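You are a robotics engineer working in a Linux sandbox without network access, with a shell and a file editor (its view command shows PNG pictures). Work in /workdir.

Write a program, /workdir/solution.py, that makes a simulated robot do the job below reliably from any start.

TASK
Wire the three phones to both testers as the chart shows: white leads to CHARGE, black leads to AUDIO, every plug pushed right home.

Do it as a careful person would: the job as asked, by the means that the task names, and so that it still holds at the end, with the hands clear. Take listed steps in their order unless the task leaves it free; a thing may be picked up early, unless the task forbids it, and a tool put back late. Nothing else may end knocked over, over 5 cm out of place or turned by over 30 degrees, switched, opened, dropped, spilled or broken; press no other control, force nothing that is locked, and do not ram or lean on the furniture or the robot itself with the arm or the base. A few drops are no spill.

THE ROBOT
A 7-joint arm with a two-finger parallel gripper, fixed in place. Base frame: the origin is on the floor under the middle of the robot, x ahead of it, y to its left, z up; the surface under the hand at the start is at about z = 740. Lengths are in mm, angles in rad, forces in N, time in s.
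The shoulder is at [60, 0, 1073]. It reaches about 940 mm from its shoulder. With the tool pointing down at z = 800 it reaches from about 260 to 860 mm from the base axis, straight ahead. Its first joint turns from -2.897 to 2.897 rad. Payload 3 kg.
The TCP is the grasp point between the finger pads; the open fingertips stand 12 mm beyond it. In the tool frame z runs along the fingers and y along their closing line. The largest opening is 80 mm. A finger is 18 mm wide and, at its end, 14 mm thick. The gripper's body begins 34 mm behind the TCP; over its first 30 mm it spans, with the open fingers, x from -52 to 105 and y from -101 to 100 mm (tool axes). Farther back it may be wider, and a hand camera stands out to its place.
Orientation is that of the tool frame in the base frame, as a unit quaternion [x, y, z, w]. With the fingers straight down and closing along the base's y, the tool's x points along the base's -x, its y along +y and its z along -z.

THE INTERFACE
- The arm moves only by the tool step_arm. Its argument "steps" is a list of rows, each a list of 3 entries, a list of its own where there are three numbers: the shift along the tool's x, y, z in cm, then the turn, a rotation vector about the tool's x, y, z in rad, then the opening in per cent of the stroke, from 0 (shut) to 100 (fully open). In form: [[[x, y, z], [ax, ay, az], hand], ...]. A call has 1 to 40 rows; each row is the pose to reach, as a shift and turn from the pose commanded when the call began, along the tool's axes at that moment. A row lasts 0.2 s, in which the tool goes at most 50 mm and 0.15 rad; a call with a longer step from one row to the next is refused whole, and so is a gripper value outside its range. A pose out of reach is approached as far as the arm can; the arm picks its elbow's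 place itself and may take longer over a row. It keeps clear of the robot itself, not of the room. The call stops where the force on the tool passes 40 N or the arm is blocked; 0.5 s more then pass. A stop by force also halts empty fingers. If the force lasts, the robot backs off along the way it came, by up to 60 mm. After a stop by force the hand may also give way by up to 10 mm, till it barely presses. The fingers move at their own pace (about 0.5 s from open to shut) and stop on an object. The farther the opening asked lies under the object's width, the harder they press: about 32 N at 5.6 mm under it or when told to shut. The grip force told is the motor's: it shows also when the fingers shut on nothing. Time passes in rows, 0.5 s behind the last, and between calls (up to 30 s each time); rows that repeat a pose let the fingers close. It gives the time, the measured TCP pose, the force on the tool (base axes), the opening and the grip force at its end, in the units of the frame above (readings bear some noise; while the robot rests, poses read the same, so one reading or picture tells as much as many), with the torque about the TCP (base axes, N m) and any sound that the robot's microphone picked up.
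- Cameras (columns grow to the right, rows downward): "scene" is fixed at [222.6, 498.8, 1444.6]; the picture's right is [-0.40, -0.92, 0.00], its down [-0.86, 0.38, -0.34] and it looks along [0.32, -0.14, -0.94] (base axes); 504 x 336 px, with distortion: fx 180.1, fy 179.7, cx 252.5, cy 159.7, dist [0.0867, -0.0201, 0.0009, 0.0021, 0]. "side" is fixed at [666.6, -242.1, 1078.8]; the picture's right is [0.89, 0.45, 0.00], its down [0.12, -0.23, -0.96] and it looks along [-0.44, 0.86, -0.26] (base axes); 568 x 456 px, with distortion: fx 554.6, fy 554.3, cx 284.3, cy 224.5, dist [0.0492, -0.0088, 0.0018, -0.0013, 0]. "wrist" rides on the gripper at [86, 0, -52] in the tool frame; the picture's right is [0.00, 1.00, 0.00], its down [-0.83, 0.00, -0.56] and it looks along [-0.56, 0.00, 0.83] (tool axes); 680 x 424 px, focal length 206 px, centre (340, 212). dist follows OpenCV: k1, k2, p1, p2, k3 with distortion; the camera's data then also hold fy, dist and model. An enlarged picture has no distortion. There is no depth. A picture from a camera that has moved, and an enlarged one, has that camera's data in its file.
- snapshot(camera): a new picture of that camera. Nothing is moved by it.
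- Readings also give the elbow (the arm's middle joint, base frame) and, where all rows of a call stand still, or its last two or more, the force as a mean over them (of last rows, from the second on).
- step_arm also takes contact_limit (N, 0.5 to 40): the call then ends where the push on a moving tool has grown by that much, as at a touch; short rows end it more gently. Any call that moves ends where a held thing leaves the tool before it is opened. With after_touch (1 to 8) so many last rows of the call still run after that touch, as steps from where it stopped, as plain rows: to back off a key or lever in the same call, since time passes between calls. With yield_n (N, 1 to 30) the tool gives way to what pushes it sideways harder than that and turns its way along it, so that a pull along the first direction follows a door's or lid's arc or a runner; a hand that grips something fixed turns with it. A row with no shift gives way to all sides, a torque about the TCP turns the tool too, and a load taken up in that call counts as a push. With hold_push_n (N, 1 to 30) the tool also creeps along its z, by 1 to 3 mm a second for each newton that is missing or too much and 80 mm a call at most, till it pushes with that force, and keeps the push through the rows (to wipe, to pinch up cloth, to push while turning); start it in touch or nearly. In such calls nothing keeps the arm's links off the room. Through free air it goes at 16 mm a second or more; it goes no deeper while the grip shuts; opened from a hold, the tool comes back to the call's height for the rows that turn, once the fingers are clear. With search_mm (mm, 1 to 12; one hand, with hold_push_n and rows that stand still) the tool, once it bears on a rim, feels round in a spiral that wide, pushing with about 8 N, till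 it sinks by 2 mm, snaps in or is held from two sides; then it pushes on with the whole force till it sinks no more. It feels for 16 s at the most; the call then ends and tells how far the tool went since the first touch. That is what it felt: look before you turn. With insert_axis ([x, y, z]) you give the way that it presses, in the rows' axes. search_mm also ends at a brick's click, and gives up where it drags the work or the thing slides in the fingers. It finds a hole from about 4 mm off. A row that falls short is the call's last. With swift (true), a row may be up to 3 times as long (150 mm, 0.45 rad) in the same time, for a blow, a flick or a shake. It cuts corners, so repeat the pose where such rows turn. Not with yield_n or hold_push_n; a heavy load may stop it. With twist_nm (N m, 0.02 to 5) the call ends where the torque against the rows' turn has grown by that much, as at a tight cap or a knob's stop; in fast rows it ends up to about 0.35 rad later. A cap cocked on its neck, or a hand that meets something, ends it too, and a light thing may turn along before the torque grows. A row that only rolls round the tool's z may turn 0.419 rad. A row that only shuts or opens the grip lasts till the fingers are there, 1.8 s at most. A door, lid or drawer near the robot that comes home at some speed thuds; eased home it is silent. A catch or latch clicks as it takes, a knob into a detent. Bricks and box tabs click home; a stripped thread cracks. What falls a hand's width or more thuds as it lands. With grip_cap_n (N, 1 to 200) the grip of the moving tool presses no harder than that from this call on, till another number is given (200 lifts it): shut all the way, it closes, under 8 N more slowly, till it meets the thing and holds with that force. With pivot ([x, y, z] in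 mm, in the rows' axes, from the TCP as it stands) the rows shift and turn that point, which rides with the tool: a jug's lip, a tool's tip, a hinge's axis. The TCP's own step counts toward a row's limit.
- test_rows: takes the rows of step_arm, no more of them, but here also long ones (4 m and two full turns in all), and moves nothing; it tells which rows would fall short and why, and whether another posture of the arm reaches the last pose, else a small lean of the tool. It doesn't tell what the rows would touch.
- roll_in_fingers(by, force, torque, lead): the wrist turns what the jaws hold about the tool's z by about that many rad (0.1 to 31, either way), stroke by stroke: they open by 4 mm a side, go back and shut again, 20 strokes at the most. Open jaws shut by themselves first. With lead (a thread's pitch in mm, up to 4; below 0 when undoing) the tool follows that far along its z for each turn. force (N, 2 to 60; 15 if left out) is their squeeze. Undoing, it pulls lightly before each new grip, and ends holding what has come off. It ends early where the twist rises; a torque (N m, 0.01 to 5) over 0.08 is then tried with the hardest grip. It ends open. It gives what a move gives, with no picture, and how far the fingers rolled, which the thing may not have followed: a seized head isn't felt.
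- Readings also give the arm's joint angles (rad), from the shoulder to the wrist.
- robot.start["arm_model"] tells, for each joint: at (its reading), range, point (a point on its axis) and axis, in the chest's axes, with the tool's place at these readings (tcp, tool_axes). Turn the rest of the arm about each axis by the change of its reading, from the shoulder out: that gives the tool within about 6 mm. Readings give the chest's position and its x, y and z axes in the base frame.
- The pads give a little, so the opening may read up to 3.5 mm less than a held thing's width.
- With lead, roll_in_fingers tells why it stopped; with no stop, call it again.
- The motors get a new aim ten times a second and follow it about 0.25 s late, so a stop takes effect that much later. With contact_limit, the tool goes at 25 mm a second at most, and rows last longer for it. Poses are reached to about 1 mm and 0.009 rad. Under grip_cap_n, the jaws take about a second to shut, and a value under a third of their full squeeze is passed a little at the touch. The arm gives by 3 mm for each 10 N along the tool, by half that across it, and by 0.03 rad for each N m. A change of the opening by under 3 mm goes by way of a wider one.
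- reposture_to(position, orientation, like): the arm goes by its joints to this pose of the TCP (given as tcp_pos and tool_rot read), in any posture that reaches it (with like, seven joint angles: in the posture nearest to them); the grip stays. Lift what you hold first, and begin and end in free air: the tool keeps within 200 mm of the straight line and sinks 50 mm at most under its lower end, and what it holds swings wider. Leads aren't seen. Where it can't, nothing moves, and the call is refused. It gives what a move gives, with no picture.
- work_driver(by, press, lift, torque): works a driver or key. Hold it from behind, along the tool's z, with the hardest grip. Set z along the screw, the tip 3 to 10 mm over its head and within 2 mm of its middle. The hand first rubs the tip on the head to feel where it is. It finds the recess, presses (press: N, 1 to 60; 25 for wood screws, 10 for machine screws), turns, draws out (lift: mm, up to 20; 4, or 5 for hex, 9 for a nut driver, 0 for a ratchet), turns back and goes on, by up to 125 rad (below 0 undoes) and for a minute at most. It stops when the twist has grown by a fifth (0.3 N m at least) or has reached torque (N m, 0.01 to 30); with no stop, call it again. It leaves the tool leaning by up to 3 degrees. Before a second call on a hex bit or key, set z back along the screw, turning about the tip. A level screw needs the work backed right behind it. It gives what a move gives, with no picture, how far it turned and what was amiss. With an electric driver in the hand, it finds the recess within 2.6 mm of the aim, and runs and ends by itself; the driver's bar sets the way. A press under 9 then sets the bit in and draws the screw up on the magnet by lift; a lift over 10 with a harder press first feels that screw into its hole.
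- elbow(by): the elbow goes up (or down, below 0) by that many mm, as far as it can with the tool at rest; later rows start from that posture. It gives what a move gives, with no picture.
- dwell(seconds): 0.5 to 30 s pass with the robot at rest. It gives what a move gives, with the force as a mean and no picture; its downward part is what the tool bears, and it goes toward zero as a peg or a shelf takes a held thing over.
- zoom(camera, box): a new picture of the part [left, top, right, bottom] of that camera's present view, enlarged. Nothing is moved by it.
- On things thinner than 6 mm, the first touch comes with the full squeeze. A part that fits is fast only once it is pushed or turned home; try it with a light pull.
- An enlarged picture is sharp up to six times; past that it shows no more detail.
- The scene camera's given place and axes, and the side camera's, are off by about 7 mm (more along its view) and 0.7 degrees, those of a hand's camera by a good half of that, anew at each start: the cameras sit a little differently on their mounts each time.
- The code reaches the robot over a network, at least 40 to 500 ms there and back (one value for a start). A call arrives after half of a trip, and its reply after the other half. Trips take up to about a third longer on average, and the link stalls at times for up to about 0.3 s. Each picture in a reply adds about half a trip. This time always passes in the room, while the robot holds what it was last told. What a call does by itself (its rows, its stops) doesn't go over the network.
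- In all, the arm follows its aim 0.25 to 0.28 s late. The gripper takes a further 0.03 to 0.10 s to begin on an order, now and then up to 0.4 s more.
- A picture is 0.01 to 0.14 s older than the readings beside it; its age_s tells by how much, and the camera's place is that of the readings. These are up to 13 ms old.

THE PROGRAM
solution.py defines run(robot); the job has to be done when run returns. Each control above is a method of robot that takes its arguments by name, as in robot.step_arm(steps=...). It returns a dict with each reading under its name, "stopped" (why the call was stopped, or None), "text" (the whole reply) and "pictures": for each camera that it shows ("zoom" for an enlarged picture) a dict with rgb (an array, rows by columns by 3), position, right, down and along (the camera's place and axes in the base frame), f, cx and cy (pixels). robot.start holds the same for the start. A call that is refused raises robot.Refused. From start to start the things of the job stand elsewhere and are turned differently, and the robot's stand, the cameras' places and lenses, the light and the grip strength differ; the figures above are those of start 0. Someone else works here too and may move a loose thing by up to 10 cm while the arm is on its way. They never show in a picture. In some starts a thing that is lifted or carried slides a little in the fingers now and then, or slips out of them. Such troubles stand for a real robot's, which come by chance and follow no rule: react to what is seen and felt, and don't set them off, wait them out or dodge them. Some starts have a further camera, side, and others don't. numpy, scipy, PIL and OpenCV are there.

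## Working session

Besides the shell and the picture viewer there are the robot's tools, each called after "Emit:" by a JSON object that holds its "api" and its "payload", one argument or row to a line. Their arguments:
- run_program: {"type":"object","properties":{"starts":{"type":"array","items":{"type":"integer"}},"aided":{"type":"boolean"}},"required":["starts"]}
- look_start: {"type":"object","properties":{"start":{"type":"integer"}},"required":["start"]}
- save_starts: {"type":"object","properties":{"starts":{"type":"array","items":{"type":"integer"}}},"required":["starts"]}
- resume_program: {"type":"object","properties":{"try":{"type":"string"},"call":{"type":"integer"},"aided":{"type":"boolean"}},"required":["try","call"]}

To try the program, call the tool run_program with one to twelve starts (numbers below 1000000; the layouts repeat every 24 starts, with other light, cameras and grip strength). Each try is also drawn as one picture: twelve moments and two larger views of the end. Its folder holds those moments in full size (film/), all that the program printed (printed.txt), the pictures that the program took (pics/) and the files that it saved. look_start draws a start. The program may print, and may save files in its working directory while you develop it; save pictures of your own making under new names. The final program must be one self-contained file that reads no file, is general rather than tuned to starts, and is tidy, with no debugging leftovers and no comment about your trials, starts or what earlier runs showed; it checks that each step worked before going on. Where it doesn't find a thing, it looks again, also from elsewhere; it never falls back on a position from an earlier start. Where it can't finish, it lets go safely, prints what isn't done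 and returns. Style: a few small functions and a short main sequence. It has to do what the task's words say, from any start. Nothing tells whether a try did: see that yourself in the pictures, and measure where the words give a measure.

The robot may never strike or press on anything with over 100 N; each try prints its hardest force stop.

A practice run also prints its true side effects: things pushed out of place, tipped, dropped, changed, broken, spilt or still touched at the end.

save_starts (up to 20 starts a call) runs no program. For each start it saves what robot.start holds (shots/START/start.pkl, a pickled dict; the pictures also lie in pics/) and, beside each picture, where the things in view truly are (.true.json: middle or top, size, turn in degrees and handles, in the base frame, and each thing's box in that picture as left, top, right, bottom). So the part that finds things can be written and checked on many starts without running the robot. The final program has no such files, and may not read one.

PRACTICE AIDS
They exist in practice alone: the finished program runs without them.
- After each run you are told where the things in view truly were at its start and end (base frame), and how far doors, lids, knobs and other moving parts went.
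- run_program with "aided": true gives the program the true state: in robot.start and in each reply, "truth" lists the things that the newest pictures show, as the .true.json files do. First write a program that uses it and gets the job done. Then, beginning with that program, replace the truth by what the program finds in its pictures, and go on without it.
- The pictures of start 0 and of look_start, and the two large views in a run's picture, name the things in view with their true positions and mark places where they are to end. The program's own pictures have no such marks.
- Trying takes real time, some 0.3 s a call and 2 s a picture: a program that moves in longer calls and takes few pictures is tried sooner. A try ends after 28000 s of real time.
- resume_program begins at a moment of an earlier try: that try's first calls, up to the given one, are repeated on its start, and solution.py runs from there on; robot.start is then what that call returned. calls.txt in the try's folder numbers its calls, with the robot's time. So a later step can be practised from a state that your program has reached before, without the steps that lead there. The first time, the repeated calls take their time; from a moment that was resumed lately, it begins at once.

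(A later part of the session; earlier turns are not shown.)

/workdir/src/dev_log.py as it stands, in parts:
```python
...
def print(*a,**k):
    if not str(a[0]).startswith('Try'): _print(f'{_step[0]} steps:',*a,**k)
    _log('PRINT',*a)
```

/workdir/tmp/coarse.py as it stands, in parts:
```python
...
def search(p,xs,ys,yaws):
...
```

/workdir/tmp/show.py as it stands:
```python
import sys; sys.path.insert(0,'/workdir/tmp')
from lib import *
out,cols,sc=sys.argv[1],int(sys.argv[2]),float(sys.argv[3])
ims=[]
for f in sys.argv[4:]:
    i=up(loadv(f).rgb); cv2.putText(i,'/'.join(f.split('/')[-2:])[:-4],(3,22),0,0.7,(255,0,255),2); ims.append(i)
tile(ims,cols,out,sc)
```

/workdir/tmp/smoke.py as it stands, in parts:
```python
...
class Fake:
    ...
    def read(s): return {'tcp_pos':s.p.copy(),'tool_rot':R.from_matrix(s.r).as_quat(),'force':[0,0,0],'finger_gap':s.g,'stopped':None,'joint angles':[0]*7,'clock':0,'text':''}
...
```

View /workdir/tmp/o.png

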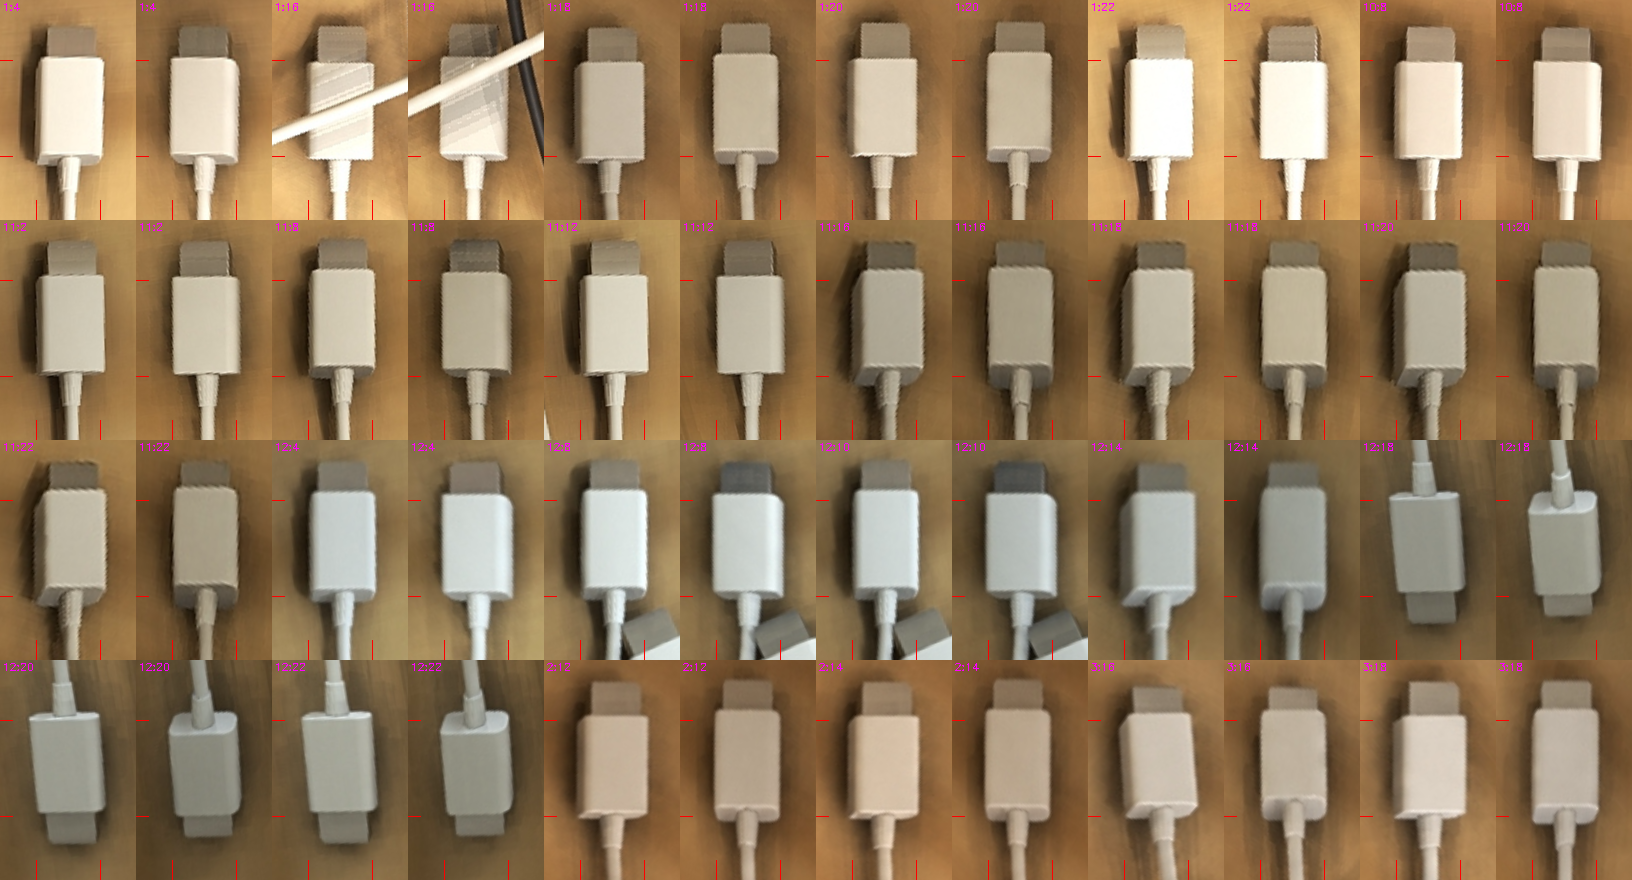

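```bash
cd /workdir && for s in 1 2 7 10; do grep -B4 -A6 "search_" runs/016_start$s/log.txt | cut -c1-210 | sed 's/J \[[^]]*\]//' | head -26; echo; done
```

```text
110 t169 step_a n3  pos [-26.3 166.5  43.5] h0 F [ 0.3  0.  -0.1] gap 14.6   
** ready: [w166] front at [-12.8   0.5   0. ]  TRUE wide front [-12.6 166. ] z34.9 h-0 tilt90
112 t170 step_a n8 contact=5 pos [-21.4 166.8  43.5] h0 F [-0.8 -0.4 -0.6] gap 14.6  touch 
113 t171 step_a n1  pos [-22.3 167.7  42.3] h0 F [-0.1 -0.3 -0.3] gap 14.6   
114 t175 step_a n4 hold_pu=10 search_=4 insert_=[-1. -0.  0.] pos [-15.8 165.9  43.6] h0 F [-6.8 -0.6  1.2] gap 14.6  STOP stopped in row 4: it sank and bears again, or is 
   TEXT mean force: [-4.36, -5.19, 1.21] | the tool went since the first touch: [5.5, 2.4, 1.5] | stopped in row 4: it sank and bears again, or is held from two sides; the commanded pose is now the measured one
115 t176 step_a n7 contact=9.2 pos [-14.9 165.7  43.4] h0 F [ 3.3  1.  -0.8] gap 14.6  touch 
116 t177 step_a n1  pos [-14.9 165.7  43.4] h0 F [ 2.7  1.1 -0.3] gap 14.6   
** pushed True [-1.4 -0.2 -0.1]
117 t179 step_a n3  pos [-15.8 166.4  43.1] h0 F [ 0.5  0.  -0.1] gap 18.7   
118 t180 step_a n2  pos [-16.  165.4  59.5] h0 F [ 1. -0.  0.] gap 18.7   
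--
553 t808 step_a n3  pos [-27.6 198.1  43.5] h0 F [-0.4 -0.2  0.1] gap 14.7   
** ready: [w198] front at [-12.9   0.2   0.1]  TRUE wide front [-12.6 198.5] z34.9 h-0 tilt90
555 t810 step_a n8 contact=5 pos [-23.3 199.   43.8] h0 F [-0.2 -0.6 -0.1] gap 14.7  touch 
556 t810 step_a n1  pos [-24.1 199.8  43.9] h0 F [-0.2  0.2 -0.4] gap 14.7   
557 t814 step_a n4 hold_pu=10 search_=4 insert_=[-1. -0.  0.] pos [-14.5 197.8  43.9] h0 F [-6.7 -1.1  1.4] gap 14.7  STOP stopped in row 4: it sank and bears again, or is 
   TEXT mean force: [-3.98, -5.49, 1.41] | the tool went since the first touch: [6.1, 4.7, 0.3] | heard: snap | stopped in row 4: it sank and bears again, or is held from two sides; the commanded pose is now th
558 t815 step_a n5 contact=9.3 pos [-14.5 197.8  44. ] h0 F [-1.1 -0.4  1. ] gap 14.7  touch 
559 t816 step_a n1  pos [-14.5 197.8  44. ] h0 F [-0.1 -0.1  0. ] gap 14.7   
** pushed True [ 0.1 -0.2  0.3]
560 t818 step_a n3  pos [-14.4 197.9  44. ] h0 F [0.  0.3 0.3] gap 18.9   
561 t818 step_a n2  pos [-14.1 197.6  59.8] h0 F [ 0.6 -0.6 -0.9] gap 18.9   

153 t227 step_a n3  pos [-27.3 198.1  42.5] h0 F [ 0.  0. -0.] gap 15.0   
** ready: [w198] front at [-12.7   0.2  -0.4]  TRUE wide front [-13.2 198. ] z34.6 h-0 tilt90
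155 t228 step_a n8 contact=5 pos [-22.3 197.9  42.6] h0 F [-0.  -0.3 -0.8] gap 15.0  touch 
156 t229 step_a n1  pos [-23.7 197.9  42.6] h0 F [ 0.7 -0.8  0.1] gap 15.0   
157 t234 step_a n4 hold_pu=10 search_=4 insert_=[-1.  0.  0.] pos [-14.2 198.1  42.7] h0 F [-6.9  0.   1.3] gap 15.0  STOP stopped in row 4: it sank and bears again, or is 
   TEXT mean force: [-6.94, 0.01, 1.33] | the tool went since the first touch: [5.7, -0.4, 0.2] | heard: snap | stopped in row 4: it sank and bears again, or is held from two sides; the commanded pose is now th
158 t236 step_a n5 contact=9.1 pos [-13.6 198.   42.8] h0 F [-0.9 -0.2  0.3] gap 15.0  touch 
159 t237 step_a n1  pos [-13.6 198.   42.8] h0 F [ 0.1  0.5 -0.1] gap 15.0   
** pushed True [ 0.8 -0.  -0.3]
160 t238 step_a n3  pos [-13.1 197.6  42.7] h0 F [-0.   0.7 -0.1] gap 19.1   
161 t239 step_a n2  pos [-13.2 197.6  59. ] h-0 F [ 1.3 -0.2  0.4] gap 19.1   
--
433 t623 step_a n3  pos [-28.  229.5  43.4] h-0 F [ 0.4 -0.2  0.1] gap 15.0   
** ready: [w230] front at [-13.3  -0.5   0.3]  TRUE wide front [-13.1 230. ] z35.6 h-0 tilt90
435 t625 step_a n9 contact=5 pos [-23.5 229.4  43.1] h-0 F [-0.9 -0.6  0.6] gap 14.9  touch 
436 t626 step_a n1  pos [-24.6 230.6  43. ] h-0 F [-1.4  0.5  0.3] gap 14.9   
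437 t632 step_a n4 hold_pu=10 search_=4 insert_=[-1. -0.  0.] pos [-15.9 230.3  43. ] h-0 F [-7.1 -0.3  0.8] gap 14.9  STOP stopped in row 4: it sank and bears again, or is
   TEXT mean force: [-7.09, -0.32, 0.82] | the tool went since the first touch: [5.0, 0.0, 0.1] | heard: snap | stopped in row 4: it sank and bears again, or is held from two sides; the commanded pose is now th
438 t633 step_a n6 contact=8.9 pos [-14.8 230.4  42.9] h-0 F [-0.  -0.3 -0.1] gap 14.9  touch 
439 t634 step_a n1  pos [-14.8 230.4  42.9] h-0 F [ 1.   0.6 -0.8] gap 14.9   
** pushed True [-0.2  0.4 -0.3]
440 t635 step_a n3  pos [-15.6 230.   43.1] h-0 F [ 0.1  0.2 -0.3] gap 19.0   
441 t636 step_a n2  pos [-14.7 230.6  59.3] h-0 F [-0.8  0.4  0.6] gap 19.0   

153 t274 step_a n3  pos [-27.1 166.   44.2] h-0 F [ 0.1 -0.1 -0.1] gap 15.4   
** ready: [w166] front at [-12.9   0.    0.3]  TRUE wide front [-13.4 165.4] z35.7 h-0 tilt89
155 t275 step_a n8 contact=5 pos [-22.3 165.8  43.7] h-0 F [-0.4  0.3 -0.1] gap 15.4  touch 
156 t276 step_a n1  pos [-24.  166.1  43.8] h-0 F [-0.4  0.4 -1. ] gap 15.4   
157 t282 step_a n4 hold_pu=10 search_=4 insert_=[-1.   0.   0.1] pos [-14.2 165.7  43.9] h0 F [-7.1 -0.1  1.2] gap 15.4  STOP stopped in row 4: it sank and bears again, or 
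   TEXT mean force: [-4.98, -5.06, 1.15] | the tool went since the first touch: [4.3, 4.0, 0.2] | heard: snap | stopped in row 4: it sank and bears again, or is held from two sides; the commanded pose is now th
158 t284 step_a n5 contact=8.9 pos [-13.8 165.7  44. ] h0 F [0.1 0.6 0.5] gap 15.4  touch 
159 t285 step_a n1  pos [-13.8 165.7  44. ] h0 F [1.4 0.6 0.2] gap 15.4   
** pushed True [ 0.3 -0.3 -0.1]
160 t287 step_a n3  pos [-13.8 165.7  43.9] h0 F [-0.  -0.9  0. ] gap 20.0   
161 t288 step_a n2  pos [-14.1 165.5  59. ] h0 F [-0.  -0.6  0.2] gap 20.1   
--
263 t468 step_a n3  pos [-27.8 230.5  43.3] h0 F [ 0.6 -0.  -0.2] gap 15.1   
** ready: [w230] front at [-13.5   0.5   0.1]  TRUE wide front [-13.3 230.4] z35.7 h-0 tilt90
265 t470 step_a n9 contact=5 pos [-22.9 230.7  43.1] h0 F [-0.7  0.3  0.6] gap 15.1  touch 
266 t471 step_a n1  pos [-24.2 230.1  43. ] h0 F [-0.4 -0.2 -0.4] gap 15.1   
267 t476 step_a n4 hold_pu=10 search_=4 insert_=[-1.  0.  0.] pos [-15.  229.7  42.9] h0 F [-6.9 -0.9  1. ] gap 15.1  STOP stopped in row 4: it sank and bears again, or is 
   TEXT mean force: [-4.21, -5.55, 0.97] | the tool went since the first touch: [4.0, 3.6, 0.0] | heard: snap | stopped in row 4: it sank and bears again, or is held from two sides; the commanded pose is now th
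268 t478 step_a n6 contact=9.1 pos [-14.  229.8  42.9] h0 F [0.1 0.6 0.1] gap 15.1  touch 
269 t479 step_a n1  pos [-14.  229.8  42.9] h0 F [-0.5  0.2 -0.4] gap 15.1   
** pushed True [ 0.2 -0.3 -0.4]
270 t481 step_a n3  pos [-14.1 229.9  42.8] h0 F [-0.1  0.4  0. ] gap 19.3   
271 t482 step_a n2  pos [-14.2 229.2  59. ] h0 F [-0.2  0.2  0.7] gap 19.3   

139 t244 step_a n3  pos [-24.5   2.7  46.7] h-0 F [ 0.1  0.2 -0.3] gap 10.9   
** ready: [s3] front at [-11.1  -0.3  -0.1]  TRUE slim front [-9.7  3. ] z38.2 h-0 tilt85
141 t246 step_a n8 contact=5 pos [-20.    2.2  46.4] h-0 F [-0.3  0.8  1.1] gap 10.9  touch 
142 t247 step_a n1  pos [-20.9   2.5  46.6] h-0 F [ 0.8 -0.5  0.4] gap 10.9   
143 t252 step_a n4 hold_pu=10 search_=4 insert_=[-1. -0.  0.] pos [-14.2   3.2  46.3] h-0 F [-7.5  0.3  1.2] gap 10.9  STOP stopped in row 4: it sank and bears again, or is
   TEXT mean force: [-5.49, -5.13, 1.23] | the tool went since the first touch: [3.1, 3.7, -0.1] | heard: snap | stops so far: 1, the hardest at 40 N | stopped in row 4: it sank and bears again, or is held from
144 t254 step_a n6 contact=8.5 pos [-14.3   3.2  46.3] h-0 F [-0.8 -0.4 -0.5] gap 10.9  touch 
145 t255 step_a n1  pos [-14.3   3.2  46.3] h-0 F [-0.3 -0.2 -0.2] gap 10.9   
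** pushed True [-1.   0.3 -0.6]
146 t256 step_a n3  pos [-14.3   3.2  46.3] h-0 F [ 0.   0.1 -0. ] gap 14.8   
147 t258 step_a n2  pos [-13.7   2.7  61.9] h-0 F [ 0.6  0.6 -0.1] gap 14.8   
--
304 t504 step_a n3  pos [-26.  165.8  45.9] h-0 F [-0.2 -0.1  0.3] gap 15.0   
** ready: [w166] front at [-12.9  -0.2   0.2]  TRUE wide front [-12.7 166.3] z38.2 h-0 tilt92
306 t506 step_a n8 contact=5 pos [-21.8 165.7  45.5] h0 F [-0.5 -0.5 -2.9] gap 15.0  touch 
307 t508 step_a n1  pos [-22.8 164.7  45.3] h0 F [ 0.4  0.5 -0.3] gap 15.0   
308 t514 step_a n4 hold_pu=10 search_=4 insert_=[-1. -0.  0.] pos [-13.2 166.4  45.5] h0 F [-7.1 -0.4  1. ] gap 15.0  STOP stopped in row 4: it sank and bears again, or is 
   TEXT mean force: [-4.78, -5.31, 1.01] | the tool went since the first touch: [4.2, 5.1, 0.2] | heard: snap | stops so far: 1, the hardest at 40 N | stopped in row 4: it sank and bears again, or is held from 
309 t516 step_a n5 contact=8.9 pos [-12.9 166.4  45.5] h0 F [-0.5 -0.2  0.3] gap 15.0  touch 
310 t517 step_a n1  pos [-12.9 166.5  45.5] h-0 F [-0.3 -0.3 -0.6] gap 15.0   
** pushed True [-0.1  0.4 -0.4]
311 t519 step_a n3  pos [-12.5 167.1  47.2] h-0 F [-0.2 -2.4  0.7] gap 18.9   
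312 t520 step_a n2  pos [-12.8 167.5  61.8] h0 F [-0.  -0.1  0.1] gap 19.0   
```

```bash
cd /workdir && grep -c "pop" runs/016_start*/log.txt; awk '/===== step 10 /,/===== step 14 /' runs/016_start9/log.txt | cut -c1-230 | sed 's/J \[[^]]*\]//; s/step_a //'
```

```text
runs/016_start1/log.txt:0
runs/016_start10/log.txt:0
runs/016_start11/log.txt:0
runs/016_start12/log.txt:1
runs/016_start2/log.txt:0
runs/016_start3/log.txt:0
runs/016_start4/log.txt:0
runs/016_start5/log.txt:0
runs/016_start6/log.txt:2
runs/016_start7/log.txt:0
runs/016_start8/log.txt:0
runs/016_start9/log.txt:2
===== step 10 call 254 seated [j62] [j-24] [j-110] [j-166] [j-198] [j-230] y 0
255 t363 n7  pos [-130.4   -0.2  231.3] h0 F [-0.6 -0.3  0.1] gap 0.1   
** survey 2.6s w(-96,62,15|99) w(-96,132,-13|97) w(9,321,-6|95) s(-76,25,58|99) s(3,278,-6|97) s(-105,90,-13|97) 
** leads 1.1s w(-96,62,15|99)~s(-76,25,58|99) w(-96,132,-13|97)~s(-105,90,-13|97) w(9,321,-6|95)~s(3,278,-6|97)
** move s(-76,25,58|99) -> [s3]
261 t369 n6  pos [-26.1  37.2 130.6] h0 F [ 0.7  0.2 -0.4] gap 0.1   
263 t371 n5  pos [-26.  -63.4 133.4] h0 F [-0.3 -0.6  0.2] gap 0.1   
** exact 0.4s s(-77,24,57|77) [-77.1  24.3] z 3.5  TRUE slim front [-76.8  24.4] z4.8 h58 tilt81
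** hold 1.0s aside [-86.  11.  14.] h45 lean 0.2 w15.9 entry [18. -6.] clutter 0
265 t375 n11  pos [-68.8   6.   26.8] h45 F [-0.   0.1 -0.6] gap 23.1   
266 t377 n5  pos [-85.6  11.5  26.9] h45 F [ 0.1 -0.2 -0.1] gap 23.1   
267 t379 n7 contact=3 pos [-85.4  11.3  13.7] h45 F [ 0.3 -0.1  0.8] gap 23.1  touch 
268 t380 n5  pos [-85.4  11.3  13.7] h45 F [0.3 0.1 0.1] gap 11.1   
** gripped True gap 11.1 above -0.1  TRUE slim front [-72.6  23.4] z4.8 h44 tilt84
** set_aside s(-77,24,57|77)
270 t383 n8  pos [-135.4   11.5   22.1] h61 F [ 1.7 -0.1  0.8] gap 11.1   
271 t385 n5 contact=3 pos [-135.4   11.4   15.1] h61 F [ 0.6 -0.2 -0.4] gap 11.1   
** put down 0.7s [-135.   11.   15.]
272 t386 n3  pos [-135.4   11.4   15. ] h61 F [0.5 0.  0.2] gap 15.0   
273 t387 n2  pos [-136.4   11.5   30.5] h61 F [-0.8  0.2  0.2] gap 15.0   
274 t389 n4  pos [-132.8   10.8   99.6] h61 F [ 8.6  0.4 -4.1] gap 34.0   
===== step 11 call 274 seated [j62] [j-24] [j-110] [j-166] [j-198] [j-230] y 0
275 t392 n11  pos [-122.4   -0.3  182.2] h12 F [  8.1   0.5 -10.2] gap 0.0  STOP stopped in row 9: the force on the tool passed its limit at 55 N (the readings are from after the stop);
276 t393 n1  pos [-118.9   -0.6  192.4] h12 F [ 18.2   0.6 -24.5] gap 0.0   
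277 t394 repost n0 like=[1.  0.2 0.  2.2 0.  0.8 0.2] pos [-120.2   -3.3  190.6] h6 F [ 15.8   2.7 -19.9] gap 0.0  STOP the force on the tool passed its limit at 49 N (the readings are from af
278 t395 n4  pos [-122.7   -7.2  202.7] h3 F [ 4.  -9.6 -4.7] gap 0.0  STOP stopped in row 2: the force on the tool passed its limit at 48 N (the readings are from after the stop); the 
   TEXT heard: pop | stops so far: 4, the hardest at 55 N | stopped in row 2: the force on the tool passed its limit at 48 N (the readings are from after the stop); the commanded pose is now the measured one
!! survey: the arm fell short (stopped in row 2: the force on the tool passed its limit at 48 N (the readings are from after the stop); the commanded pose is now the measured one)
PRINT Trying again: the arm fell short (stopped in row 2: the force on the tool passed its limit at 48 N (the readings are from after the stop); the commanded pose is now the measured one)
279 t397 n3  pos [-121.6  -11.2  200.2] h3 F [ 2.5 -4.9 -3.9] gap 3.3   
280 t398 n2  pos [-122.4   -9.5  214.3] h3 F [  7.1 -13.2 -11. ] gap 2.7   
281 t401 n1  pos [-120.7  -19.8  209.6] h3 F [  5.6 -10.3  -8.6] gap 34.2   
===== step 12 call 281 seated [j62] [j-24] [j-110] [j-166] [j-198] [j-230] y -90
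282 t402 n4  pos [-132.5  -73.3  240.1] h1 F [-0.  -1.  -0.6] gap 0.1   
283 t403 repost n0 like=[0.8 0.2 0.  2.2 0.  0.8 0. ] pos [-130.7  -89.8  232.2] h0 F [ 0.2  0.5 -0.1] gap 0.1   
284 t405 n3  pos [-131.2  -90.1  232. ] h-0 F [0.4 0.2 0.1] gap 0.1   
** survey 2.8s w(-97,65,29|99) w(-96,133,-10|97) w(8,320,-6|97) s(-126,26,86|100) s(-106,90,-13|97) s(3,277,-6|97) 
** leads 1.2s w(-97,65,29|99)~s(-126,26,86|100) w(-96,133,-10|97)~s(-106,90,-13|97) w(8,320,-6|97)~s(3,277,-6|97)
** move s(-126,26,86|100) -> [s3]
290 t411 n7  pos [-57.7  30.9 132.4] h-0 F [ 0.3  0.1 -0.4] gap 0.1   
292 t413 n5  pos [-58.7 -70.  133.1] h-0 F [-0.  -0.2  0.3] gap 0.1   
** exact 0.4s s(-127,26,87|91) [-126.5   25.7] z 3.5  TRUE slim front [-125.7   26. ] z3.8 h86 tilt86
** hold 1.9s SQUARE [-127.   12.   12.] h87 lean 0.0 w12.0 entry [0. 0.] clutter 0
294 t419 n16  pos [-127.9   12.7   23.7] h86 F [0.5 0.7 1. ] gap 19.0   
295 t420 n3  pos [-126.7   11.2   25.5] h87 F [ 0.  -0.2  0.6] gap 19.0   
296 t422 n7 contact=3 pos [-126.6   10.3   14.7] h87 F [ 0.6 -0.   2. ] gap 18.9  touch 
297 t424 n5  pos [-126.7   10.2   14.9] h87 F [-0.5 -0.2  0.9] gap 10.5   
** gripped True gap 10.5 above 2.4  TRUE slim front [-125.7   26. ] z3.8 h86 tilt88
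299 t426 n8  pos [-127.    10.    80.1] h87 F [-0.6  0.1 -0.2] gap 10.5   
300 t430 n18  pos [-36.2   1.2  46.3] h1 F [ 0.  -0.2 -0.4] gap 10.5   
301 t431 n3  pos [-26.6   1.7  46.8] h0 F [-0.1  0.  -0.1] gap 10.5   
302 t432 n3  pos [-25.6   2.9  46.7] h0 F [ 0.1 -0.4 -0.3] gap 10.5   
303 t434 n3  pos [-25.7   2.9  46.8] h0 F [-0.1  0.1 -0.2] gap 10.5   
304 t435 n3  pos [-26.3   3.4  46.5] h0 F [-0.1 -0.4 -0.1] gap 10.5   
** ready: [s3] front at [-10.8   0.3  -0.5]  TRUE slim front [-10.8   3.7] z35.8 h-0 tilt88
306 t436 n7 contact=5 pos [-19.6   2.6  46.4] h0 F [-0.8 -1.1  1. ] gap 10.5  touch 
307 t439 n8 contact=15.2 pos [-14.7   3.4  46.7] h0 F [-2.5 -0.6  0.1] gap 10.5  touch 
   TEXT heard: snap | stops so far: 4, the hardest at 55 N | stopped in row 8: the force on the tool changed by as much as was asked; the commanded pose now lies on the row's line, as far along as the tool got
308 t440 n1  pos [-14.7   2.9  46.4] h0 F [-0.3  0.3 -0.2] gap 10.5   
** pushed True [ 0.7 -0.1 -0.6]
309 t441 n3  pos [-14.4   2.8  46.7] h0 F [-0.2  0.7  0.1] gap 14.8   
310 t442 n2  pos [-14.5   2.8  61.9] h0 F [ 0.1  0.1 -0.2] gap 14.8   
311 t443 n2  pos [-14.6   3.4  99.1] h0 F [0.6 0.1 0. ] gap 34.7   
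312 t444 n4  pos [ 41.3   2.4 133.4] h-0 F [-0.1 -0.2  0.6] gap 0.0   
** seat [s3] -0.6  TRUE slim front [0.5 2.5] z34.8 h1 tilt90
===== step 13 call 313 seated [s3] [j62] [j-24] [j-110] [j-166] [j-198] [j-230] y 0
314 t446 n7  pos [-129.8  -10.2  224. ] h-0 F [  9.8 -17.9 -16.5] gap 0.0   
315 t447 repost n0 like=[1.  0.2 0.  2.2 0.  0.8 0.2] pos [-129.5   -9.6  224.6] h-0 F [ 10.5 -17.8 -16.9] gap 0.0   
316 t448 n3  pos [-132.5    9.9  239.1] h0 F [ 1.6 -3.3 -3.4] gap 0.0   
   TEXT mean force: [3.44, -1.23, -3.38] | heard: pop | stops so far: 4, the hardest at 55 N
!! survey: the arm fell short (None)
PRINT Trying again: the arm fell short (None)
317 t450 n3  pos [-132.5    9.8  239. ] h0 F [-0.2 -0.  -0.6] gap 3.9   
318 t451 n2  pos [-131.5    9.5  255.5] h0 F [-0.9  0.9 -0.8] gap 3.9   
319 t452 n1  pos [-131.6    9.6  255.5] h0 F [ 0.2  0.1 -0.3] gap 34.8   
===== step 14 call 319 seated [s3] [j62] [j-24] [j-110] [j-166] [j-198] [j-230] y -90
```

```bash
cd /workdir && ls runs/016_start9 | grep -E "^v(09|10|11|12)_"; python3 tmp/show.py tmp/o.png 3 0.8 runs/016_start9/v10_*hover.pkl runs/016_start9/v10_*grip.pkl runs/016_start9/v12_*grip.pkl runs/016_start9/v12_*held.pkl runs/016_start9/v15_*grip.pkl
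```

```text
v09_0227_survey.pkl
v09_0228_survey.pkl
v09_0229_survey.pkl
v09_0230_survey.pkl
v09_0231_survey.pkl
v09_0233_hover.pkl
v09_0235_hover.pkl
v09_0239_grip.pkl
v09_0246_held.pkl
v09_0254_seat.pkl
v10_0256_survey.pkl
v10_0257_survey.pkl
v10_0258_survey.pkl
v10_0259_survey.pkl
v10_0260_survey.pkl
v10_0262_hover.pkl
v10_0264_hover.pkl
v10_0269_grip.pkl
v12_0285_survey.pkl
v12_0286_survey.pkl
v12_0287_survey.pkl
v12_0288_survey.pkl
v12_0289_survey.pkl
v12_0291_hover.pkl
v12_0293_hover.pkl
v12_0298_grip.pkl
v12_0305_held.pkl
v12_0313_seat.pkl
```

View /workdir/tmp/o.png

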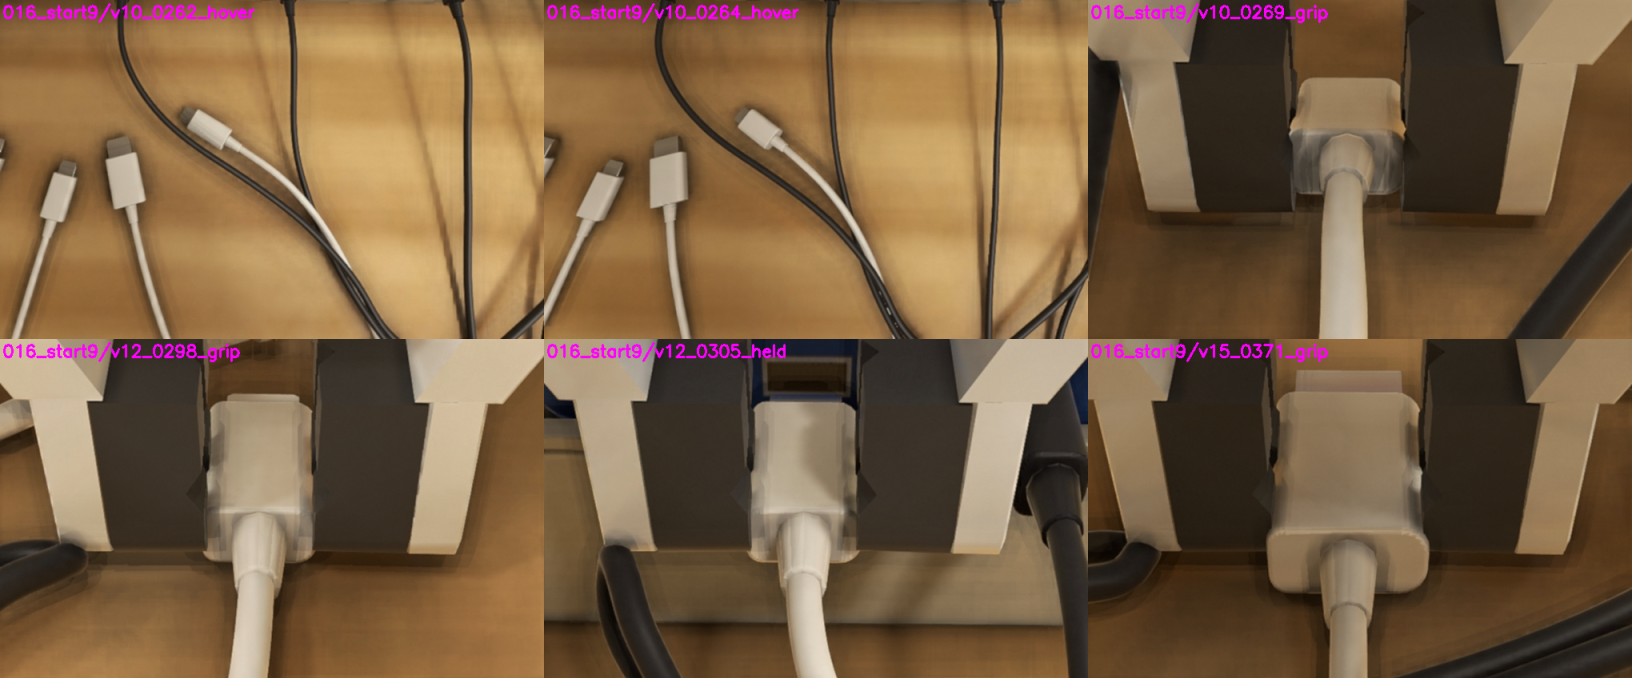

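```bash
cd /workdir && cat > tmp/grips.py <<'EOF'
import re,glob,sys,numpy as np
for d in sorted(glob.glob('/workdir/runs/'+sys.argv[1])):
    for blk in open(d+'/log.txt').read().split('===== step ')[1:]:
        e=re.search(r'\*\* exact \S+ (\w)\((\S+),(\S+),(\S+)\|',blk); h=re.search(r'\*\* hold \S+ (\w+) \[(.*?)\] h(\S+) lean (\S+) w(\S+)',blk)
        g=re.search(r'pos \[(.*?)\] h(\S+) F[^\n]*\n\*\* gripped (\w+) gap (\S+) above (\S+)\s+TRUE (\w+) front \[(.*?)\] z(\S+) h(\S+) tilt(\S+)',blk)
        if not(e and h and g): continue
        skew=float(h[3])-float(e[4])
        if abs(skew)<3 and 'all' not in sys.argv or float(g[4])<5: continue
        p=np.array(g[1].split(),float); a=np.radians(float(g[2])); u=np.array([np.cos(a),np.sin(a)]); f=np.array(g[7].split(),float)
        along=(f-p[:2])@u-9*float(h[4]); 
        print(d.split('_')[-1],blk.split()[0],e[1],f'skew {skew:.0f} gap {g[4]} above {g[5]} along {along:.1f} dh {float(g[9])-float(g[2]):.0f} z {g[8]} tilt {g[10]}')
EOF
python3 tmp/grips.py '01[56]_start*'; grep -h "\*\* seat" runs/016_start10/log.txt | head -8; grep -h "\*\* frame" runs/016_start*/log.txt
```

```text
start12 11 s skew 11 gap 10.7 above -0.3 along 13.5 dh 0 z 3.6 tilt 94
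start12 13 w skew 35 gap 15.2 above -0.4 along -2.8 dh -4 z 3.6 tilt 90
start12 15 s skew -23 gap 11.2 above -0.8 along 4.4 dh -1 z 3.6 tilt 85
start12 17 w skew -35 gap 14.9 above 2.8 along 13.8 dh 1 z 4.6 tilt 89
start2 14 w skew -23 gap 15.0 above -0.2 along 9.9 dh 1 z 3.6 tilt 90
start3 7 j skew 12 gap 7.5 above 2.1 along 13.3 dh 0 z 4.1 tilt 91
start4 21 s skew -157 gap 11.4 above -0.1 along -16.3 dh 181 z 5.9 tilt 74
start4 22 s skew -180 gap 11.2 above -0.3 along -13.3 dh 180 z 4.9 tilt 84
start5 3 s skew -23 gap 10.9 above 0.4 along 15.1 dh -1 z 3.4 tilt 90
start7 8 w skew -23 gap 15.2 above 0.0 along 12.0 dh 1 z 3.7 tilt 90
start8 14 w skew 34 gap 15.2 above 0.1 along 14.0 dh 1 z 7.1 tilt 88
start9 10 s skew -12 gap 11.1 above -0.1 along 15.8 dh -1 z 4.8 tilt 84
start9 20 w skew -12 gap 14.7 above 2.3 along 15.2 dh 1 z 4.8 tilt 90
** seat [j-230] -0.2  TRUE black front [   0.6 -229.7] z37.2 h-0 tilt90
** seat [j-24] -0.2  TRUE black front [  0.7 -23.2] z37.2 h-0 tilt91
** seat [w230] -0.4  TRUE wide front [  0.1 229.9] z37.2 h-0 tilt90
** seat [s3] 0.1  TRUE slim front [0.2 2.8] z37.2 h-1 tilt88
** seat [j-110] -0.5  TRUE black front [   0.7 -110.9] z37.2 h-0 tilt90
** seat [j-166] -0.1  TRUE black front [   0.6 -166. ] z37.2 h-0 tilt90
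** seat [w198] -0.2  TRUE wide front [  0.8 198.1] z37.2 h-0 tilt91
** seat [s-83] -0.1  TRUE slim front [  0.8 -82.6] z37.2 h-0 tilt90
** frame [476.49 561.72 740.11] [0.5  3.63 2.1 ] [ 0.02 -0.22  0.12] [-691.74 -102.55  332.99]
** frame [441.75 526.57 737.81] [-0.27 -0.72 10.29] [-0.09  0.05  0.02] [-642.26 -102.03  335.09]
** frame [784.94 109.53 740.19] [0.36 3.14 2.95] [-0.04  0.32  0.35] [-724.85 -110.25  332.91]
** frame [547.88 561.93 740.44] [-7.11 -1.48 -1.76] [-0.12  0.33 -0.13] [-742.26  -52.39  332.46]
** frame [684.85 110.   740.44] [ 1.25 -3.03  1.75] [ 0.1  -0.1   0.05] [-624.96 -109.39  332.66]
** frame [405.92 633.07 739.88] [-1.6   3.14 -2.59] [-0.12 -0.41  0.08] [-692.34 -203.08  333.02]
** frame [405.9  561.49 740.07] [ 0.58 -4.38  1.91] [ 0.2   0.46 -0.18] [-641.63 -152.03  333.03]
** frame [405.75 632.26 739.64] [ 1.6   4.04 11.68] [ 0.15  0.25 -0.22] [-691.5  -202.81  333.36]
** frame [442.33 596.79 741.26] [-3.58  2.12  1.27] [0.06 0.74 0.07] [-692.29 -152.01  331.74]
** frame [441.61 456.72 740.3 ] [2.99 1.53 5.05] [-0.09  0.08  0.37] [-592.75  -52.68  332.5 ]
** frame [ 456.05 -441.24  739.92] [0.54 3.23 0.65] [-0.27  0.17  0.16] [-592.1    32.4   333.18]
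** frame [406.04 561.8  740.24] [-1.37 -2.96 -2.56] [-0.22 -0.14 -0.36] [-642.13 -152.21  332.86]
```

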